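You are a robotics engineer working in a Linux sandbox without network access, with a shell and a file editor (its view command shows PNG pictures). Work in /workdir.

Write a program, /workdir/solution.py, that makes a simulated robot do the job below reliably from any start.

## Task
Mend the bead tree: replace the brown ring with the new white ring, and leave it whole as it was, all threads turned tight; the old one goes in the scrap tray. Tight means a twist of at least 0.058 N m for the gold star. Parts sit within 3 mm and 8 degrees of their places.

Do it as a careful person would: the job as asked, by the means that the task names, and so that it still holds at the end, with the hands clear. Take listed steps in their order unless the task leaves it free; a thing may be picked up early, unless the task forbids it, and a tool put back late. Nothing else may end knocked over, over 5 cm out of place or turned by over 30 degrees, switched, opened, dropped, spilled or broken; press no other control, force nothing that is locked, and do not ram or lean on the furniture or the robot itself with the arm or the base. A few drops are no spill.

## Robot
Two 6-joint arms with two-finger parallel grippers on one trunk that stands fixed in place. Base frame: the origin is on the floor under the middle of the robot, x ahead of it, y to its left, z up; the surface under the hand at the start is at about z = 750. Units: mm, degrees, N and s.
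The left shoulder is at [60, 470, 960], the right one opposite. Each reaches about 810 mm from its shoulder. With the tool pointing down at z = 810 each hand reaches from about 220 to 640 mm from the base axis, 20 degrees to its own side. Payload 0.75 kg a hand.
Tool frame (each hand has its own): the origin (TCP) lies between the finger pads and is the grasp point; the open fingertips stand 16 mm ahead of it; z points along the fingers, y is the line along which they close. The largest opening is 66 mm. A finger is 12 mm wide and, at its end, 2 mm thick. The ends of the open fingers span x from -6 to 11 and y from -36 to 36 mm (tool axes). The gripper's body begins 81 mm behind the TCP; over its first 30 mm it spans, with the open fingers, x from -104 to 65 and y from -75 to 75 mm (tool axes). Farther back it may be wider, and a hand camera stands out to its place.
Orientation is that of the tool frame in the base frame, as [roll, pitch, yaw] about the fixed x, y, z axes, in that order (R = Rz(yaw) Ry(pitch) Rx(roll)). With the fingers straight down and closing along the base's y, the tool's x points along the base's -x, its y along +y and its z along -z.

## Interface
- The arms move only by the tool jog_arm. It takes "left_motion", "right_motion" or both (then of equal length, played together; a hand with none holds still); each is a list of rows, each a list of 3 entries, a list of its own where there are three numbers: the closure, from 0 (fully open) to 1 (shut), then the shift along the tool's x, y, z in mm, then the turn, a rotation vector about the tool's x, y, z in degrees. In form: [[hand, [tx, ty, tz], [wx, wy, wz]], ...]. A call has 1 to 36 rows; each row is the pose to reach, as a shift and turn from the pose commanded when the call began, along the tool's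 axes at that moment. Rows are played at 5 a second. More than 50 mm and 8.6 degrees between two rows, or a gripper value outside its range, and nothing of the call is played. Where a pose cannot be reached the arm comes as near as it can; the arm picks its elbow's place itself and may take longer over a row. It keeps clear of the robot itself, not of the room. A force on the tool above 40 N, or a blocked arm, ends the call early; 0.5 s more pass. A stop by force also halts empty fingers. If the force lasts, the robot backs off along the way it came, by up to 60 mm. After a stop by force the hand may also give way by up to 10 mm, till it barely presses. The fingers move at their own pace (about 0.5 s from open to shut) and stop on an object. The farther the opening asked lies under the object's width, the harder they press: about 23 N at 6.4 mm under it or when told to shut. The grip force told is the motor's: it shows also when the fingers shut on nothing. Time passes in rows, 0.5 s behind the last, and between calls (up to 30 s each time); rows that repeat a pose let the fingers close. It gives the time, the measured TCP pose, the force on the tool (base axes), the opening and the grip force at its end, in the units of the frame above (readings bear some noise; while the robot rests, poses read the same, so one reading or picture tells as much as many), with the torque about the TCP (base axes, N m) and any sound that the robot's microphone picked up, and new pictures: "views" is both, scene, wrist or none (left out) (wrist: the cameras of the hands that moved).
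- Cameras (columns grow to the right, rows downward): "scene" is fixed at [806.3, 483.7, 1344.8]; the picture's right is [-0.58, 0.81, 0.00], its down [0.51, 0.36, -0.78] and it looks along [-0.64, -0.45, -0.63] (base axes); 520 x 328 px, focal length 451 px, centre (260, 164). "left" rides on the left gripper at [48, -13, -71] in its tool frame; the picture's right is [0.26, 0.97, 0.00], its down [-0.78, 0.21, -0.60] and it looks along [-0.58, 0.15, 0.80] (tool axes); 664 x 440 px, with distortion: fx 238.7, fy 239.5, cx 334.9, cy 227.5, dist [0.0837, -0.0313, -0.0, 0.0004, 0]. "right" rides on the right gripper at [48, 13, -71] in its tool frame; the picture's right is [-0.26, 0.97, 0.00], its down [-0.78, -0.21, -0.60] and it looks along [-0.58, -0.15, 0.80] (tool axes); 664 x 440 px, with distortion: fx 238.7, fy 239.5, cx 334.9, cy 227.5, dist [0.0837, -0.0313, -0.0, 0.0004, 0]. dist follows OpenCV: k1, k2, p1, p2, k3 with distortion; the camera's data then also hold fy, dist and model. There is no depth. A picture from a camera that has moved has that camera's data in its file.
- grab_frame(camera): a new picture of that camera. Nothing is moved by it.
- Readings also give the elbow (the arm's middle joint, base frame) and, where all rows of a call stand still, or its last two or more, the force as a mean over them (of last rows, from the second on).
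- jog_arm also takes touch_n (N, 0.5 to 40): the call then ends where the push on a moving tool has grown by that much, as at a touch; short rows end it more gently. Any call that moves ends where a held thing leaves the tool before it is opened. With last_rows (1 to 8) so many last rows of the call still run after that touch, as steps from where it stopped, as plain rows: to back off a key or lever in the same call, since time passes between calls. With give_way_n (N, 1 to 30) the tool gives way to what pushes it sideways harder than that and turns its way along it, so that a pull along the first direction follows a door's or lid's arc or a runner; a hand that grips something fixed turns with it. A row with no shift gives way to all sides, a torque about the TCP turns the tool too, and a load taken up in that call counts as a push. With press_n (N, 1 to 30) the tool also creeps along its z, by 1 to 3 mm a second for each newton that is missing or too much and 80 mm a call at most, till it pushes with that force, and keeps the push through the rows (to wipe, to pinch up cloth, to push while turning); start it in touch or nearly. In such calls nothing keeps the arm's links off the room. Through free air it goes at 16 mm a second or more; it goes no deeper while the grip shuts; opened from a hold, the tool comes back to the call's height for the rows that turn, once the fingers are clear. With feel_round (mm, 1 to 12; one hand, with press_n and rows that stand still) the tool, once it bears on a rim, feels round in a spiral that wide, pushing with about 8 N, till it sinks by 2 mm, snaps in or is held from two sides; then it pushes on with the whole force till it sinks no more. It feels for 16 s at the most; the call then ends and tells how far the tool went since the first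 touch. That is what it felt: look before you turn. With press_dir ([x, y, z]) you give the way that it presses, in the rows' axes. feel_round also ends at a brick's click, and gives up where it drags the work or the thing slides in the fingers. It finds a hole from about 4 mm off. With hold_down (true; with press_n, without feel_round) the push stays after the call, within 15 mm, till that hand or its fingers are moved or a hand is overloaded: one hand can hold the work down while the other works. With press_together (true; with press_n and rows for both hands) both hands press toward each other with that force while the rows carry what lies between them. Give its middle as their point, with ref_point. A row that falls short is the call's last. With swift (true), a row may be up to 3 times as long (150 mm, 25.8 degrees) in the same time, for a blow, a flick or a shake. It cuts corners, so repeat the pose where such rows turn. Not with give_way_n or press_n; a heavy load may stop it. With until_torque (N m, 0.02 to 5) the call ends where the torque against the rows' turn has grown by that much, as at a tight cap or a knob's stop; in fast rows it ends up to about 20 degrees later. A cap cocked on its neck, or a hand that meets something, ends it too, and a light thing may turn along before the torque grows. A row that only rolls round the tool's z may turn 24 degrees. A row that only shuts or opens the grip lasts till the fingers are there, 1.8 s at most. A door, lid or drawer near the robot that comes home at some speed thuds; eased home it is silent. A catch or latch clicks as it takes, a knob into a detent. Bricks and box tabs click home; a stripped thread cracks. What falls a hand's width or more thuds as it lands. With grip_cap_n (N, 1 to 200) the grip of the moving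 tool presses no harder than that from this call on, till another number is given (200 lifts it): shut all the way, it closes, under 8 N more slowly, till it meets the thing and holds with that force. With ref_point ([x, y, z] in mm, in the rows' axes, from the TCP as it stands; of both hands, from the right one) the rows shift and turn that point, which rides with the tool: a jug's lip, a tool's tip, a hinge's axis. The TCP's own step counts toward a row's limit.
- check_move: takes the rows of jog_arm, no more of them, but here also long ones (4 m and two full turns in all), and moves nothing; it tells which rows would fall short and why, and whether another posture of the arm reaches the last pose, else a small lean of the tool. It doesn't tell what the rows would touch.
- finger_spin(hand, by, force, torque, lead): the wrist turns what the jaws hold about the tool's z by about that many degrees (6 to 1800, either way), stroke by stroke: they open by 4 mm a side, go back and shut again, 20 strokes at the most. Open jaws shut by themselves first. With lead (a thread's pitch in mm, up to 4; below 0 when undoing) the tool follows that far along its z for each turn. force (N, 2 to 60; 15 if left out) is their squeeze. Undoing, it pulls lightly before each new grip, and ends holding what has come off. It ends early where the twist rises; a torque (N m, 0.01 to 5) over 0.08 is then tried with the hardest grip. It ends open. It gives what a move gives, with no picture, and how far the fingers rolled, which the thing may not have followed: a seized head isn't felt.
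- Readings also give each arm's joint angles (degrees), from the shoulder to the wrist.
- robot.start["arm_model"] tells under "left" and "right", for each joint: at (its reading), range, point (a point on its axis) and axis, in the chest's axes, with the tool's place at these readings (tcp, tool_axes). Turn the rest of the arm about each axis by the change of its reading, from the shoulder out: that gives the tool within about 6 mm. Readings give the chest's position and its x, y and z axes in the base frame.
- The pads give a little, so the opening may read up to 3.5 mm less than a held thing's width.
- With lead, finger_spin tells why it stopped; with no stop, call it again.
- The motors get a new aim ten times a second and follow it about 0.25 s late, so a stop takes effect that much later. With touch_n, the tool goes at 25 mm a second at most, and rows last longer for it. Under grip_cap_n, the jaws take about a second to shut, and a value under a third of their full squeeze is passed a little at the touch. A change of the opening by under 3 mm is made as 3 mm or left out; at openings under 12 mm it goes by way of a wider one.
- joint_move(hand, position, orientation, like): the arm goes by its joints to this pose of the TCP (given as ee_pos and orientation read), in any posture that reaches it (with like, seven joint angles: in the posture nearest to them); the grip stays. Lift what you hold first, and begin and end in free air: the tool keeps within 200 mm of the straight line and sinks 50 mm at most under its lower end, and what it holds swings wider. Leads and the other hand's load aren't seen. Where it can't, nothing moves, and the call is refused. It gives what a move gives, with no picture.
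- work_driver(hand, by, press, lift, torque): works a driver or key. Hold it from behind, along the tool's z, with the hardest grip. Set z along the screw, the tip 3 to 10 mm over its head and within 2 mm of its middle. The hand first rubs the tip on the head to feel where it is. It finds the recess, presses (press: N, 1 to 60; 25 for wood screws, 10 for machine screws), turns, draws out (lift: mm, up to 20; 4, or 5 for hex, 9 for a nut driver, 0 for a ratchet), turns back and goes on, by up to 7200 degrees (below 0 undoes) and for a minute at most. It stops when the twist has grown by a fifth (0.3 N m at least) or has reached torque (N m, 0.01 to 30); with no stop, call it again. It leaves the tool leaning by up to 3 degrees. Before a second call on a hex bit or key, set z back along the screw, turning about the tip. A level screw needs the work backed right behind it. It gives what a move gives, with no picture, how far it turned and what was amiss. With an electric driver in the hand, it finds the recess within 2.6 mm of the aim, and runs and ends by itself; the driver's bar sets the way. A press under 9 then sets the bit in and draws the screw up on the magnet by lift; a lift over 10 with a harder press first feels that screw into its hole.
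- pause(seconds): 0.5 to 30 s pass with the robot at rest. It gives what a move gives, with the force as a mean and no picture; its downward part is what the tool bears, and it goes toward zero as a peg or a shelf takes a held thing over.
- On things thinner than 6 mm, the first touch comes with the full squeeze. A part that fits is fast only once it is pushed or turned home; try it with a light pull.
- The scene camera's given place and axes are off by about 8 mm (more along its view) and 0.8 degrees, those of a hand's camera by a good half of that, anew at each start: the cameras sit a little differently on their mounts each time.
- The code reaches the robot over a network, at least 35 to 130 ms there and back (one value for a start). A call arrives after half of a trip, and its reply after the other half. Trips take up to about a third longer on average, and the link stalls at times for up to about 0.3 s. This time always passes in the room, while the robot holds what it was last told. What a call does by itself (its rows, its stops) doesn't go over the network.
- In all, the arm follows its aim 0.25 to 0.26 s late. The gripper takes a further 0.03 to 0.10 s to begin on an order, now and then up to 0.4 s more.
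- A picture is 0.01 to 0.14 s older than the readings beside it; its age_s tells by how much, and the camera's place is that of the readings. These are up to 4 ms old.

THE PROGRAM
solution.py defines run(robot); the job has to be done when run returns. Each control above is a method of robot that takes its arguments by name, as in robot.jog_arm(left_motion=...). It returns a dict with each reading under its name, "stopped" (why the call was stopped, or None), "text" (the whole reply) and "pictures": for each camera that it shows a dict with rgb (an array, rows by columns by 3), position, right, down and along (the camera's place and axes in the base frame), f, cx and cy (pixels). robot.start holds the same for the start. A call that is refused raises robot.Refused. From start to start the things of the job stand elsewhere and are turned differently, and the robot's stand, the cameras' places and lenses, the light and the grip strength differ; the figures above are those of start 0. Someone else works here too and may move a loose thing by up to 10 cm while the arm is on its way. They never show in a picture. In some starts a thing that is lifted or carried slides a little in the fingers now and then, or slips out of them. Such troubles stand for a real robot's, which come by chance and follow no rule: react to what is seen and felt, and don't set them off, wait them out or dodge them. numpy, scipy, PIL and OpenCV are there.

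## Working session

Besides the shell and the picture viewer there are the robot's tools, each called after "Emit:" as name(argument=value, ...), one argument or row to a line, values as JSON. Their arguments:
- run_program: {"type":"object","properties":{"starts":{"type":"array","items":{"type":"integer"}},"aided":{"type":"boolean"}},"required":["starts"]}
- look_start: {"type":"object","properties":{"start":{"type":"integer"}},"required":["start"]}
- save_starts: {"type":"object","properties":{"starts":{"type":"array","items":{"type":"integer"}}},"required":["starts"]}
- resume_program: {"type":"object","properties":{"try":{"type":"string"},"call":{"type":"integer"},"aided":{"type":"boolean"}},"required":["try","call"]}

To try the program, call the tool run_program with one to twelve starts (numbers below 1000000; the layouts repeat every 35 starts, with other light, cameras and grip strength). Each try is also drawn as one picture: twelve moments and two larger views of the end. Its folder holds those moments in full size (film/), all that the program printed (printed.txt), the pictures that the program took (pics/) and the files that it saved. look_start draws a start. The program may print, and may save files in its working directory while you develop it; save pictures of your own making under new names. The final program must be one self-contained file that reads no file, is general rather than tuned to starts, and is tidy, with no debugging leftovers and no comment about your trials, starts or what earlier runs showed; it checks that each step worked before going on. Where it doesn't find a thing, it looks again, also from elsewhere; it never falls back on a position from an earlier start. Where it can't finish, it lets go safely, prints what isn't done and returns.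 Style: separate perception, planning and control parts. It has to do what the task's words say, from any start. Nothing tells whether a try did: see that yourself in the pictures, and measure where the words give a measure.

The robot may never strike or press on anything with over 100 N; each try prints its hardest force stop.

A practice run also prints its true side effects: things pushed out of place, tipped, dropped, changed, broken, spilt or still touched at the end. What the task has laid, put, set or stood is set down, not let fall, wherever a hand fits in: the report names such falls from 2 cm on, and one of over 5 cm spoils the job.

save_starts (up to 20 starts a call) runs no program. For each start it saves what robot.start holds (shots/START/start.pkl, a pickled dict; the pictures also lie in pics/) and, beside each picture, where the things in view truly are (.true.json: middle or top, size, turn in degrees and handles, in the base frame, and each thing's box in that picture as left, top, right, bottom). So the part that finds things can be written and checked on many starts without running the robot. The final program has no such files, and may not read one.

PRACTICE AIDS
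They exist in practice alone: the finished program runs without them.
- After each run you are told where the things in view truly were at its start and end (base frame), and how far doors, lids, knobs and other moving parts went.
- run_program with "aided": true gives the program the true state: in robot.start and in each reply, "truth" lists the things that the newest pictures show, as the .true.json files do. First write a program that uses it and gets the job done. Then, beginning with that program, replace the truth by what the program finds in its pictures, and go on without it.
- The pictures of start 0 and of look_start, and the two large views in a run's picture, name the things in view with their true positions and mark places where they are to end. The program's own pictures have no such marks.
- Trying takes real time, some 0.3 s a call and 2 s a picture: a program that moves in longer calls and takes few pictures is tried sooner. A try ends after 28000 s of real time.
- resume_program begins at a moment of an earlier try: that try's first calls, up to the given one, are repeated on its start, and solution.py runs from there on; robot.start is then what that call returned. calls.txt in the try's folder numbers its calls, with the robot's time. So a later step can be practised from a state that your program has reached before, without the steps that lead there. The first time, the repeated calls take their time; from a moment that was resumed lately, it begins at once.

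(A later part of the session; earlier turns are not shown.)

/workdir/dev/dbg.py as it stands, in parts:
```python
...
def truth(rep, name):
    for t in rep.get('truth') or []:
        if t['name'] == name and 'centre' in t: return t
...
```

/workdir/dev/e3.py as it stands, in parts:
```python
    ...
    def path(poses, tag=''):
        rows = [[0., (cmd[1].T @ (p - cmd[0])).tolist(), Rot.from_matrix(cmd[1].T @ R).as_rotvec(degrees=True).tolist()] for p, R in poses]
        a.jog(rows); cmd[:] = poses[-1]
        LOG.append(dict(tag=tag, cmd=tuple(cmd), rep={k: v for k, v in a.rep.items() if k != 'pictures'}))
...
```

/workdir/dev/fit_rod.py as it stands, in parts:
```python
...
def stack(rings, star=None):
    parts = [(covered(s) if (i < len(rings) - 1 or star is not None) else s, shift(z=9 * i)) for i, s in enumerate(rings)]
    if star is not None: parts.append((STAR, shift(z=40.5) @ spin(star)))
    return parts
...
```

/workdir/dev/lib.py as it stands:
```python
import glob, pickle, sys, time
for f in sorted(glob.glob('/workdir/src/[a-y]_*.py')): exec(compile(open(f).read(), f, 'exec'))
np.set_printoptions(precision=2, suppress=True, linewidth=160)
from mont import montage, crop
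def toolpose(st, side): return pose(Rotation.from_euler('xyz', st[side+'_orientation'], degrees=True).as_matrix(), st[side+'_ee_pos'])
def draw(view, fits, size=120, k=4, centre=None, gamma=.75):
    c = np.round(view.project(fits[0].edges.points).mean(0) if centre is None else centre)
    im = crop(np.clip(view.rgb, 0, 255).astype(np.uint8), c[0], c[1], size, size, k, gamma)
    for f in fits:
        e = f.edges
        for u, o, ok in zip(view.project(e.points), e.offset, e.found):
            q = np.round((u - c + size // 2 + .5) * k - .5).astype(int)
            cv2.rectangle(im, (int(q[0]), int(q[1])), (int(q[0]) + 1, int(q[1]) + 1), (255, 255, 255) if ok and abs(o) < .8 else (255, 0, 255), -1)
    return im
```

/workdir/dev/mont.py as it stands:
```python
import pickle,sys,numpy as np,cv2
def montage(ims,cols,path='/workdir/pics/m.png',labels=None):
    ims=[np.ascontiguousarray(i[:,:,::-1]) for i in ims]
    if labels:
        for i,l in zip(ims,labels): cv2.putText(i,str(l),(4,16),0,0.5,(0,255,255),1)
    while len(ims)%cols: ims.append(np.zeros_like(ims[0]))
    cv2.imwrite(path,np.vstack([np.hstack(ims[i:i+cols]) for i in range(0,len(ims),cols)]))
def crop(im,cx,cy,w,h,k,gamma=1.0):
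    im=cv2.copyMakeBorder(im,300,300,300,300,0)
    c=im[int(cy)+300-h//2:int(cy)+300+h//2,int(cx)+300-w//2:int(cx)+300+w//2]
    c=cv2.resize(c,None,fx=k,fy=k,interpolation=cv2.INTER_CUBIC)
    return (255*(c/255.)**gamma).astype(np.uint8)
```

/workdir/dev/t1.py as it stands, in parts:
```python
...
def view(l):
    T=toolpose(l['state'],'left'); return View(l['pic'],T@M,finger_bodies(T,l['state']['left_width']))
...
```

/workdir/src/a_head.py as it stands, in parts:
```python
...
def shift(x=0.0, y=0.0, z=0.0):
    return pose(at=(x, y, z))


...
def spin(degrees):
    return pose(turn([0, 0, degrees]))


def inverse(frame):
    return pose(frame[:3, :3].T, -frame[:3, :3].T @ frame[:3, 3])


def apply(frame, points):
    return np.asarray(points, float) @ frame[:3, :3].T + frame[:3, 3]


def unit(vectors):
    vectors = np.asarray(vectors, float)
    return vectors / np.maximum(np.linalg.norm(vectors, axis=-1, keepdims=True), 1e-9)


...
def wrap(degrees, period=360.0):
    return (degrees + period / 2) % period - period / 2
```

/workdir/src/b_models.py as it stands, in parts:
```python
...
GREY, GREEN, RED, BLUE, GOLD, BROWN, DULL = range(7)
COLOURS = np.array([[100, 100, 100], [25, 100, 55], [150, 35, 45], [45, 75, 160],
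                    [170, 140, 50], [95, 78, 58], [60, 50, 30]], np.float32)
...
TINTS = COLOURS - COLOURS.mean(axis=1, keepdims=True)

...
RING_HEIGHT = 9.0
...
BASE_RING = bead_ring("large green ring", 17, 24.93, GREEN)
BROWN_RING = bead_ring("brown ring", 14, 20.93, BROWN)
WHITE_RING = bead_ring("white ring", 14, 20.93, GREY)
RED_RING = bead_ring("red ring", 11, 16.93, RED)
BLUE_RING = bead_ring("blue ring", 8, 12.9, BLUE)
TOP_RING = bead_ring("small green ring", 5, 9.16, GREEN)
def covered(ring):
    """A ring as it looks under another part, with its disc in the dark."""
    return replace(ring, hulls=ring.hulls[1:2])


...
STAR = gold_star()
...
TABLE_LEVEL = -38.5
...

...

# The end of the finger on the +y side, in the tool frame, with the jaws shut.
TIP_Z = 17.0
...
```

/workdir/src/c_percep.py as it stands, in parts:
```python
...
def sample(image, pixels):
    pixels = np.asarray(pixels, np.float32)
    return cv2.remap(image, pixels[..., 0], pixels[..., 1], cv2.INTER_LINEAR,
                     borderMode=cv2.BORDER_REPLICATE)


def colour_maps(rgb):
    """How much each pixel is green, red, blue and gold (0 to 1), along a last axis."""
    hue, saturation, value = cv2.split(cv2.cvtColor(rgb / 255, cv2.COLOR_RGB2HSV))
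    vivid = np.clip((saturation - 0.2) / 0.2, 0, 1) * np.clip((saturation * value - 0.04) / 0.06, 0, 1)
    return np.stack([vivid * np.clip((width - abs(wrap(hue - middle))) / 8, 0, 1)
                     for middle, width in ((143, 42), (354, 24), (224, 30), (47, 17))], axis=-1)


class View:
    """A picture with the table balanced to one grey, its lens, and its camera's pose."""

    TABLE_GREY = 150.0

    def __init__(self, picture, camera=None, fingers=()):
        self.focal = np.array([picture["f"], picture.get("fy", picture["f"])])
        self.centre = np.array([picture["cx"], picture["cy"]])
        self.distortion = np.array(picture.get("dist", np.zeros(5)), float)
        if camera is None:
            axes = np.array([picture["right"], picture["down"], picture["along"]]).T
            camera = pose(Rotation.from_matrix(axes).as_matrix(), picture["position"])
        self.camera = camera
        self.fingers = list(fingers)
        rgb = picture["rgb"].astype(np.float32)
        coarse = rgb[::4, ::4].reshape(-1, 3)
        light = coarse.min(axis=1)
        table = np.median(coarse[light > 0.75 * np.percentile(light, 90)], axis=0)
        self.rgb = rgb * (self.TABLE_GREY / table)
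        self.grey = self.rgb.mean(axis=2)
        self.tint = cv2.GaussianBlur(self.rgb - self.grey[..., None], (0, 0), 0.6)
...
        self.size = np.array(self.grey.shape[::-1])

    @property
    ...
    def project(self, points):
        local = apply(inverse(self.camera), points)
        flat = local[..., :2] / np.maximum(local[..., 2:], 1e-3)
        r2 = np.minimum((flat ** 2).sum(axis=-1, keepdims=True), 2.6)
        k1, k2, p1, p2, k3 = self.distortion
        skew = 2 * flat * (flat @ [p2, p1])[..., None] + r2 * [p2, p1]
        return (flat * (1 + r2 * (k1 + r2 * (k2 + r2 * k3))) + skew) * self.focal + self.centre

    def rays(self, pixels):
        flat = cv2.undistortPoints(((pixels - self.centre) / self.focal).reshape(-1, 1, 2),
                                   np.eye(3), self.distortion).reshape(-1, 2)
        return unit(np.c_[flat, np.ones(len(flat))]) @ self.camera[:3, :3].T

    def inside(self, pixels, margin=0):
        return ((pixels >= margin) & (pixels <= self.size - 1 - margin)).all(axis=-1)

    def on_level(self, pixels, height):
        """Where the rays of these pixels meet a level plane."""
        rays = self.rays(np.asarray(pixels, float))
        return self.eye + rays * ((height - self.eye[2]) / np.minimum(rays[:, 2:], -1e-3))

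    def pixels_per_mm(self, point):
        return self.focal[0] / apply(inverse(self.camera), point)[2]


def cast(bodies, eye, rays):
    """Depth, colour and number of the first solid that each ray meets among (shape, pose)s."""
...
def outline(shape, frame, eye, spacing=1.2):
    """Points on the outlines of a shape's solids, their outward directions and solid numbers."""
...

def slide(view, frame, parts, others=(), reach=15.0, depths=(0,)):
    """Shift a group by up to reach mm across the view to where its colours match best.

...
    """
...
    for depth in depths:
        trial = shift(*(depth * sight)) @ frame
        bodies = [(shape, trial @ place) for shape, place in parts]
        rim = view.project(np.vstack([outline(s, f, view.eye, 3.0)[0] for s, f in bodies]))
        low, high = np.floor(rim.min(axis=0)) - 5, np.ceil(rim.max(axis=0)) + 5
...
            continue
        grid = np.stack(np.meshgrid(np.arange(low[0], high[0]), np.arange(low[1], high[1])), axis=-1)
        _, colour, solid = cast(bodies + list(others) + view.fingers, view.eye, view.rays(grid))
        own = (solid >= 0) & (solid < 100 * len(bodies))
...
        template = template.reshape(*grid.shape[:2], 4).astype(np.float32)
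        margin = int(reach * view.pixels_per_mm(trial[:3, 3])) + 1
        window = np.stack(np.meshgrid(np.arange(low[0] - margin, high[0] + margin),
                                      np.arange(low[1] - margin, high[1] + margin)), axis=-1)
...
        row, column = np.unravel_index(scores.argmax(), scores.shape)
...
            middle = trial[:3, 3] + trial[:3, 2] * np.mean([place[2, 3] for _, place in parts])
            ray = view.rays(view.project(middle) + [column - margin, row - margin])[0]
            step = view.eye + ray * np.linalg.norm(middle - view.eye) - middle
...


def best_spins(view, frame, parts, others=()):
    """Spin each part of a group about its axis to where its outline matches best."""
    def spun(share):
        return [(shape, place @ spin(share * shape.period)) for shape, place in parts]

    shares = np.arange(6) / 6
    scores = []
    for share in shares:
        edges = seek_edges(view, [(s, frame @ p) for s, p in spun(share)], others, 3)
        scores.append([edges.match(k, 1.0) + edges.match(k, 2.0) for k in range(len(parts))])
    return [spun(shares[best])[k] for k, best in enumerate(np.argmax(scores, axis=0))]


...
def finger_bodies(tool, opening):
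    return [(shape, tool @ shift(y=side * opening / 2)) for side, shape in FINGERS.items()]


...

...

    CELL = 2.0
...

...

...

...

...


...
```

```bash
cd /workdir; python3 - <<'E'
s=open('src/c_percep.py').read()
a=s.index('def slide('); b=s.index('def best_spins')
s=s[:a]+'''def slide(view, frame, parts, others=(), reach=15.0, depths=(0,)):
    """Shift a group by up to reach mm across the view to where its colours match best.

    Returns the pose and the share of its colours that is seen there.
    """
    best, sight = (-np.inf, frame, 0.0), unit(frame[:3, 3] - view.eye)
    for depth in depths:
        trial = shift(*(depth * sight)) @ frame
        bodies = [(shape, trial @ place) for shape, place in parts]
        rim = view.project(np.vstack([outline(s, f, view.eye, 3.0)[0] for s, f in bodies]))
        low, high = np.floor(rim.min(axis=0)) - 5, np.ceil(rim.max(axis=0)) + 5
        if (high - low).max() > 400 or not view.inside(rim).any():
            continue
        grid = np.stack(np.meshgrid(np.arange(low[0], high[0]), np.arange(low[1], high[1])), axis=-1)
        _, colour, solid = cast(bodies + list(others) + view.fingers, view.eye, view.rays(grid))
        own = (solid >= 0) & (solid < 100 * len(bodies))
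        template = np.where(colour[:, None] == VIVID, 1.0, -0.5)
        template *= np.where(own, ~np.isin(colour, (BROWN, DULL)), solid < 0)[:, None]
        template = template.reshape(*grid.shape[:2], 4).astype(np.float32)
        margin = int(reach * view.pixels_per_mm(trial[:3, 3])) + 1
        window = np.stack(np.meshgrid(np.arange(low[0] - margin, high[0] + margin),
                                      np.arange(low[1] - margin, high[1] + margin)), axis=-1)
        seen = sample(view.colours, window) * view.inside(window)[..., None].astype(np.float32)
        scores, area = cv2.matchTemplate(seen, template, cv2.TM_CCORR), (template > 0).sum()
        row, column = np.unravel_index(scores.argmax(), scores.shape)
        if scores.max() - 0.4 * area > best[0]:
            middle = trial[:3, 3] + trial[:3, 2] * np.mean([place[2, 3] for _, place in parts])
            ray = view.rays(view.project(middle) + [column - margin, row - margin])[0]
            step = view.eye + ray * np.linalg.norm(middle - view.eye) - middle
            best = (scores.max() - 0.4 * area, shift(*step) @ trial, scores.max() / max(area, 30))
    return best[1:]


'''+s[b:]
cm=s[s.index('def colour_maps'):s.index('def slide(')]
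s=s.replace(cm,'').replace('class View:',cm+'class View:')
s=s.replace("        self.size = np.array(self.grey.shape[::-1])\n","        self.colours = colour_maps(cv2.GaussianBlur(self.rgb, (0, 0), 0.6))\n        self.size = np.array(self.grey.shape[::-1])\n")
s+='''

class Overhead:
    """A view redrawn as seen from straight above, true to scale for things at one height."""

    CELL = 2.0
    GRID = np.stack(np.meshgrid(np.arange(100.0, 800.0, CELL), np.arange(-500.0, 600.0, CELL),
                                indexing="ij"), axis=-1)

    def __init__(self, view, height):
        points = np.dstack([self.GRID, np.full(self.GRID.shape[:2], height)])
        local = apply(inverse(view.camera), points)
        self.view, self.pixels = view, view.project(points)
        self.seen = view.inside(self.pixels, 2) & (1.55 * local[..., 2] > np.hypot(local[..., 0], local[..., 1]))
        self.grey = self.redraw(view.grey / view.TABLE_GREY)
        self.colours = dict(zip(VIVID, cv2.split(self.redraw(view.colours))))

    def redraw(self, image):
        drawn = sample(image, self.pixels)
        drawn[~self.seen] = 0
        return drawn

    def mean(self, layer, outer, inner=-1.0):
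        """Mean of a layer over the ring between these radii round each cell."""
        steps = np.arange(-(outer // self.CELL), outer // self.CELL + 1) * self.CELL
        radius = np.hypot(*np.meshgrid(steps, steps))
        kernel = ((radius <= outer) & (radius > inner)).astype(np.float32)
        return cv2.filter2D(layer.astype(np.float32), -1, kernel / kernel.sum(), borderType=cv2.BORDER_CONSTANT)

    def peaks(self, scores, least, count=4):
        """The best (score, place)s of a layer, 30 mm apart at least."""
        scores, found = scores.copy(), []
        while len(found) < count and scores.max() >= least:
            place = self.GRID.reshape(-1, 2)[scores.argmax()]
            found.append((float(scores.max()), place))
            scores[np.linalg.norm(self.GRID - place, axis=2) < 30] = -1
        return found


def spot_rings(view, ring, table):
    """(score, place)s where this ring seems to lie on the table."""
    above = Overhead(view, table + RING_HEIGHT)
    disc, gold = ring.hulls[0].radius, above.colours[GOLD]
    if ring.ball_colour in VIVID:
        beads = 2 * above.mean(above.colours[ring.ball_colour], disc + 7, disc + 1)
    else:
        plain = above.seen * (1 - sum(above.colours[colour] for colour in (GREEN, RED, BLUE)))
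        light = above.mean(above.grey, disc + 7, disc + 2) / np.maximum(
            above.mean(np.minimum(above.grey, 1), disc + 20, disc + 12), 0.3)
        beads = above.mean(plain, disc + 7, disc + 1) * (0.5 + 4 * (light - 0.7) * (1 if ring is WHITE_RING else -1))
    spill = above.mean(gold, disc + 14, disc + (9 if ring is BROWN_RING else 4))
    scores = (above.mean(gold, disc - 1) - 3 * spill) * np.clip(beads, 0, 1)
    return above.peaks(cv2.GaussianBlur(scores, (0, 0), 0.7), 0.45)


def spot_trees(view, parts, table):
    """(score, pose)s where a tree of these parts seems to stand, the best first."""
    above, found = Overhead(view, table - TABLE_LEVEL), []
    green = above.mean(above.colours[GREEN], 30) - above.mean(above.colours[GREEN], 60, 45)
    for _, place in above.peaks(green, 0.04, 6):
        frame, score = slide(view, shift(*place, table - TABLE_LEVEL), parts, reach=35)
        at = view.on_level(view.project(frame[:3, 3]), table - TABLE_LEVEL)[0]
        found.append((score, shift(*at)))
    return sorted((f for f in found if f[0] > 0.3), key=lambda f: -f[0])


def rectangles(above, mask):
    """(middle, long side, short side, heading of the long side, fill) of each patch of a mask."""
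    count, labels, stats, _ = cv2.connectedComponentsWithStats(mask.astype(np.uint8))
    for label in range(1, count):
        area = stats[label, cv2.CC_STAT_AREA] * above.CELL ** 2
        if area > 1000:
            middle, (a, b), heading = cv2.minAreaRect(above.GRID[labels == label].astype(np.float32))
            a, b = a + above.CELL, b + above.CELL
            yield np.array(middle), max(a, b), min(a, b), wrap(heading + 90 * (b > a), 180), area / (a * b)


def spot_trays(view, table):
    """(score, pose of the floor's middle)s where the red tray seems to stand, the best first."""
    above, found = Overhead(view, table + TRAY_RIM - 4), []
    red = cv2.morphologyEx((above.colours[RED] > 0.5).astype(np.uint8), cv2.MORPH_OPEN, np.ones((4, 4)))
    for middle, long, short, heading, fill in rectangles(above, red):
        score = min(fill / 0.85, 1) - (abs(long - TRAY_SIZE[0]) + abs(short - TRAY_SIZE[1])) / 80
        found.append((score, shift(*middle, table + TRAY_FLOOR) @ spin(heading)))
    return sorted((f for f in found if f[0] > 0.4), key=lambda f: -f[0])


def bare_table(view, table):
    """For each cell of Overhead.GRID, how far it lies from anything that isn't plain table."""
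    above = Overhead(view, table)
    shade = cv2.GaussianBlur(np.log(view.grey + 10), (0, 0), 1.0)
    slope = np.hypot(cv2.Sobel(shade, -1, 1, 0), cv2.Sobel(shade, -1, 0, 1)) / 8
    tint = np.linalg.norm(view.tint, axis=2) / (view.grey + 10)
    plain = (above.grey > 0.5) & (above.redraw(slope) < 0.045) & (above.redraw(tint) < 0.16)
    marks = cv2.morphologyEx((~plain).astype(np.uint8), cv2.MORPH_CLOSE, np.ones((3, 3)))
    _, labels, stats, _ = cv2.connectedComponentsWithStats(marks)
    things = (marks > 0) & (stats[labels, cv2.CC_STAT_AREA] > 20)
    return cv2.distanceTransform((~things).astype(np.uint8), cv2.DIST_L2, 5) * above.CELL
'''
open('src/c_percep.py','w').write(s)
s=open('src/b_models.py').read()
s=s.replace("TINTS = COLOURS","VIVID = [GREEN, RED, BLUE, GOLD]\nTINTS = COLOURS")
s=s.replace("# The end of the finger","TRAY_SIZE, TRAY_FLOOR, TRAY_RIM = (110.0, 90.0), 4.0, 20.0\n\n# The end of the finger")
open('src/b_models.py','w').write(s)
E
cd dev; cat > t_coarse.py <<'E'
from lib import *
sys.path.insert(0,'/workdir'); from tools_truth import truth
ALL = [BASE_RING, BROWN_RING, RED_RING, BLUE_RING, TOP_RING]
parts=[(covered(s), shift(z=9*i)) for i,s in enumerate(ALL)]+[(STAR,shift(z=40.5)@spin(90))]
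t0=time.time()
for s in range(35):
    st=pickle.load(open(f'/workdir/shots/{s}/start.pkl','rb')); T=truth(s); line='%2d'%s
    for name,fn in (('large green bead ring',lambda v:[(a,f[:2,3]) for a,f in spot_trees(v,parts,750)]),('white ring',lambda v:spot_rings(v,WHITE_RING,750)),('scrap tray',lambda v:[(a,f[:2,3]) for a,f in spot_trays(v,750)])):
        line+=' |'
        for c in ('scene','left','right'):
            v=View(st['pictures'][c]); r=fn(v)
            d=[(a,np.linalg.norm(p-T[name]['centre'][:2])) for a,p in r] if name in T else [(a,-1) for a,p in r]
            good=[x for x in d if x[1]<45]; bad=[x for x in d if x[1]>=45]
            line+=' '+('%.2f/%2.0f'%good[0] if good else '   -   ')+('!%.2f'%bad[0][0] if bad else '     ')
    print(line)
print(time.time()-t0)
E
python3 t_coarse.py
```

```text
 0 |    -            -            -         | 0.97/19!0.48 0.96/11         -   !0.90 | 0.71/19      0.90/ 5      1.00/25     
 1 | 0.59/ 7      0.64/14      0.50/19      | 0.90/ 4         -   !0.47    -   !0.70 | 0.85/ 5         -         0.99/15     
 2 | 0.63/27         -         0.65/12      | 0.97/27!0.50 0.98/22      0.96/ 9!0.71 | 0.68/28      0.78/15      0.98/ 4     
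 3 | 0.52/10         -            -         | 0.92/ 6!0.50 0.96/13         -   !0.77 | 0.83/11      0.93/25      0.95/ 6     
 4 | 0.63/14      0.54/18         -         | 0.92/14         -         0.97/ 2!0.64 | 0.82/15         -   !0.47 0.94/ 5     
 5 | 0.50/19         -            -         | 0.95/17!0.51 0.96/ 8         -   !0.61 | 0.78/18      0.72/19      0.93/ 7     
 6 | 0.55/12      0.68/ 2      0.68/16      | 0.96/13!0.55 0.58/ 6!0.49 0.74/14!0.66 | 0.82/18         -   !0.41 0.97/ 8     
 7 | 0.43/ 4         -            -         | 0.59/ 4!0.67 0.96/ 6      0.49/23!0.70 | 0.93/ 6      0.77/21      0.89/19     
 8 | 0.53/ 4         -            -         | 0.94/ 4!0.49 0.95/ 6      0.98/26!0.59 | 0.88/13      0.57/28      0.86/10     
 9 |    -            -            -         | 0.97/16!0.47 0.98/26      0.93/32!0.47 | 0.79/12      0.93/22      0.96/24     
10 | 0.71/ 4      0.60/ 4         -         | 0.97/ 6!0.64 0.97/ 5!0.76 0.97/42!0.72 | 0.80/ 9      0.88/ 5      0.95/32     
11 | 0.38/16      0.55/18         -         | 0.91/18      0.94/29!0.75    -   !0.72 | 0.85/12         -         0.91/13     
12 | 0.49/30      0.63/22         -         | 0.98/28!0.64    -         0.96/22!0.72 | 0.82/31         -   !0.57 1.00/11     
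13 | 0.61/12         -            -         | 0.97/14!0.62 0.97/ 4      0.79/41!0.66 | 0.80/12      0.56/ 8      0.78/34     
14 | 0.56/ 5         -         0.67/18      | 0.96/ 5      0.97/ 5      0.52/32!0.73 | 0.88/ 7      0.88/ 8      0.96/11     
15 | 0.65/ 5         -   !0.56 0.69/16      | 0.97/ 7!0.59    -   !0.96    -   !0.63 | 0.72/10         -         0.85/14     
16 | 0.58/18         -            -         | 0.94/22      0.97/ 3      0.96/31!0.45 | 0.80/17      0.93/17      0.85/24     
17 | 0.67/ 3      0.70/10      0.64/ 6      | 0.95/ 3      0.97/10!0.63 0.93/10!0.63 | 0.80/ 1      0.45/24!0.54 0.95/ 6     
18 | 0.59/ 2         -         0.65/14      | 0.91/ 2      0.96/25         -   !0.60 | 0.68/ 6      0.82/19      0.91/ 6     
19 | 0.57/ 5      0.57/ 7      0.67/10      | 0.98/ 5!0.55    -            -   !0.63 | 0.82/ 5         -   !0.61    -        
20 | 0.58/16         -            -         | 0.93/13!0.56 0.97/ 3         -   !0.51 | 0.78/26      0.88/ 7      1.00/16     
21 | 0.51/17      0.60/24      0.54/23      | 0.96/14!0.45 0.91/17!0.49    -   !0.62 | 0.75/18         -   !0.40 0.99/25     
22 | 0.56/14      0.74/18         -         | 0.97/17!0.66 0.98/ 8      0.78/10!0.46 | 0.82/12         -         0.88/12     
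23 | 0.41/17      0.68/21         -         | 0.95/20!0.52 0.97/19!0.59 0.99/26!0.65 | 0.75/15         -         0.88/11     
24 | 0.47/ 8      0.33/28         -         | 0.52/ 6!0.65 0.97/25!0.52 0.93/15!0.62 | 0.85/ 8      0.97/36      0.97/17     
25 | 0.52/23      0.63/18         -         | 0.97/20!0.48 0.95/19!0.58    -   !0.70 | 0.78/24         -   !0.67 0.93/13     
26 | 0.66/10      0.62/25      0.32/26      | 0.97/ 8!0.62 0.97/12!0.58    -   !0.73 | 0.68/ 7         -         0.95/17     
27 | 0.59/11      0.57/ 2      0.53/27      | 0.96/14      0.97/ 2      0.56/20!0.78 | 0.95/15      0.44/22!0.53 0.96/20     
28 | 0.40/ 4      0.62/ 4      0.65/27      | 0.63/ 2!0.49    -   !0.46    -   !0.60 | 0.90/ 8         -   !0.50 0.68/28     
29 | 0.62/19      0.60/10         -         | 0.96/19!0.50    -   !0.49    -   !0.73 | 0.85/20         -   !0.44 0.97/11     
30 | 0.41/10      0.56/11      0.55/ 1      | 0.70/10      0.94/13!0.60    -   !0.51 | 0.85/ 9      0.89/21         -        
31 | 0.53/ 4      0.41/ 4         -         | 0.97/ 4      0.97/15         -   !0.53 | 0.90/ 9      0.74/19      0.86/10     
32 |    -         0.39/25         -         | 0.94/22!0.47 0.95/25      0.98/15!0.71 | 0.86/27      0.80/25      0.90/16     
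33 | 0.69/ 3      0.60/ 8      0.70/18      | 0.96/ 4      0.49/22!0.53    -   !0.74 | 0.78/ 2         -   !0.43 0.94/13     
34 | 0.52/25         -         0.31/ 8      | 0.75/30      0.98/18      0.98/ 6!0.72 | 0.75/15         -         0.98/ 5     
27.704229831695557
```

```bash
cd /workdir/dev; cat > t2.py <<'E'
from lib import *
sys.path.insert(0,'/workdir'); from tools_truth import truth
ims=[];lab=[]
def P(s,c): return View(pickle.load(open(f'/workdir/shots/{s}/start.pkl','rb'))['pictures'][c])
def C(v,p,l):
    u=v.project(p); ims.append(crop(np.clip(v.rgb,0,255).astype(np.uint8),*u,90,90,3,.8)); lab.append(l)
for s in (0,9,32,11): C(P(s,'scene'),truth(s)['red bead ring']['centre'],'tree %d'%s)
for s in (7,24,28,30): C(P(s,'scene'),truth(s)['white ring']['centre'],'white %d'%s)
for s,c in ((0,'right'),(15,'left'),(7,'scene'),(10,'left'),(27,'right'),(22,'scene'),(25,'left'),(19,'right')):
    v=P(s,c); r=[x for x in spot_rings(v,WHITE_RING,750) if np.linalg.norm(x[1]-truth(s)['white ring']['centre'][:2])>45]
    C(v,[*r[0][1],759],'false %d %s %.2f'%(s,c,r[0][0])); print(s,c,r[0][1]-truth(s)['red bead ring']['centre'][:2],r[0][1]-truth(s)['white ring']['centre'][:2])
montage(ims,4,labels=lab)
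E
python3 t2.py
```

```text
0 right [-96. 104.] [-13. -44.]
15 left [-100.   56.] [-31. -53.]
7 scene [52. 48.] [ 152. -118.]
10 left [ 62. -24.] [  71. -212.]
27 right [ 172. -230.] [ 262. -233.]
22 scene [ 74. -46.] [  48. -198.]
25 left [ 56. -40.] [ 138. -211.]
19 right [ 212. -252.] [ 319. -283.]
```

View /workdir/pics/m.png

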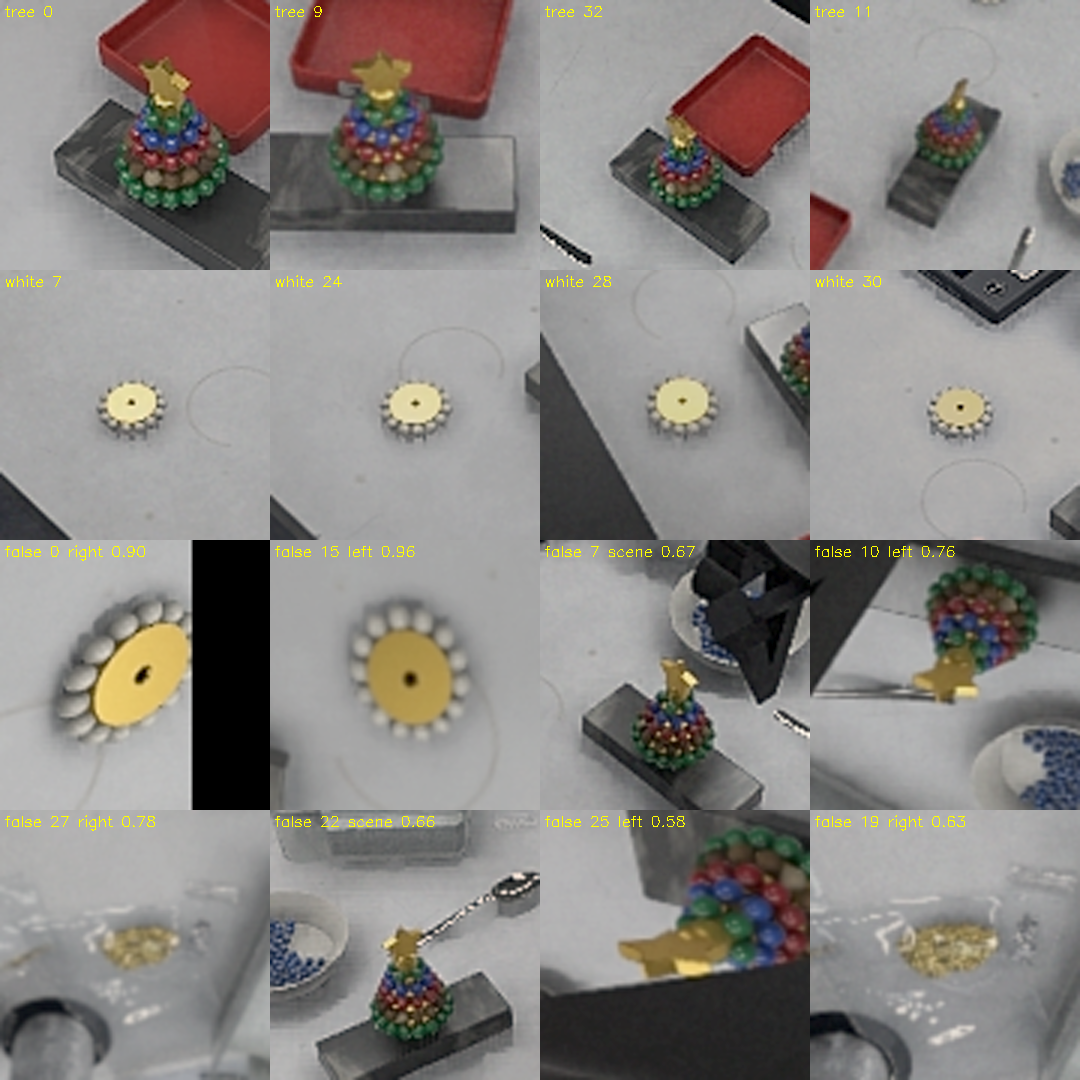

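```bash
cd /workdir; python3 - <<'E'
s=open('src/c_percep.py').read()
s=s.replace("np.clip((saturation - 0.2) / 0.2, 0, 1)","np.clip((saturation - 0.15) / 0.15, 0, 1)")
s=s.replace("""        template *= np.where(own, ~np.isin(colour, (BROWN, DULL)), solid < 0)[:, None]
""","""        template[solid < 0, VIVID.index(RED)] = 0
        template *= np.where(own, ~np.isin(colour, (BROWN, DULL)), solid < 0)[:, None]
""")
open('src/c_percep.py','w').write(s)
E
cd dev; python3 t_coarse.py | cut -c1-88 | awk 'NR==1||NR==8||NR==10||NR==12||NR==25||NR==29||NR==31||NR==33'; cat > t2.py <<'E'
from lib import *
L=pickle.load(open('/workdir/runs/011_start1/log.pkl','rb'))
D={e['tag']:e for e in L}
def V(t):
    e=D[t]; return View(e['pic'], e['pose']@e['mount'], finger_bodies(e['pose'],e['opening']))
def P(s,c): return View(pickle.load(open(f'/workdir/shots/{s}/start.pkl','rb'))['pictures'][c])
ims=[]
for v,z in [(V('carry brown ring'),746),(V('star over table'),746),(P(0,'scene'),750),(P(7,'scene'),750),(P(11,'scene'),750),(P(7,'left'),750),(P(16,'left'),750),(P(24,'left'),750),(P(30,'scene'),750),(P(33,'right'),750),(P(3,'left'),750),(P(20,'left'),750)]:
    d=bare_table(v,z); im=np.clip(Overhead(v,z).redraw(v.rgb),0,255); im[d==0]=im[d==0]*.7+[60,0,60]; im[d>45]*=[.8,1.1,.8]
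    ims.append(im[::-1,::-1][30:,:400].astype(np.uint8))
montage(ims,4)
E
python3 t2.py
```

```text
 0 | 0.73/17         -            -         | 0.97/19!0.57 0.98/11         -   !0.93 | 0
 7 | 0.45/ 4         -            -         | 0.95/ 4!0.71 0.97/ 6      0.51/23!0.70 | 0
 9 | 0.62/13         -            -         | 0.97/17      0.98/26!0.49 0.95/32      | 0
11 | 0.44/14      0.58/18         -         | 0.95/18!0.49 0.93/29!0.78    -   !0.80 | 0
24 | 0.50/ 7      0.36/28         -         | 0.92/ 6!0.69 0.98/25!0.68 0.98/16!0.50 | 0
28 | 0.45/ 5      0.63/ 4      0.66/27      | 0.95/ 2!0.52    -   !0.55    -   !0.48 | 0
30 | 0.45/10      0.59/11      0.59/ 1      | 0.96/10      0.98/13!0.64    -   !0.60 | 0
32 | 0.62/20      0.40/25         -         | 0.97/22!0.59 0.96/25      0.98/15!0.75 | 0
```

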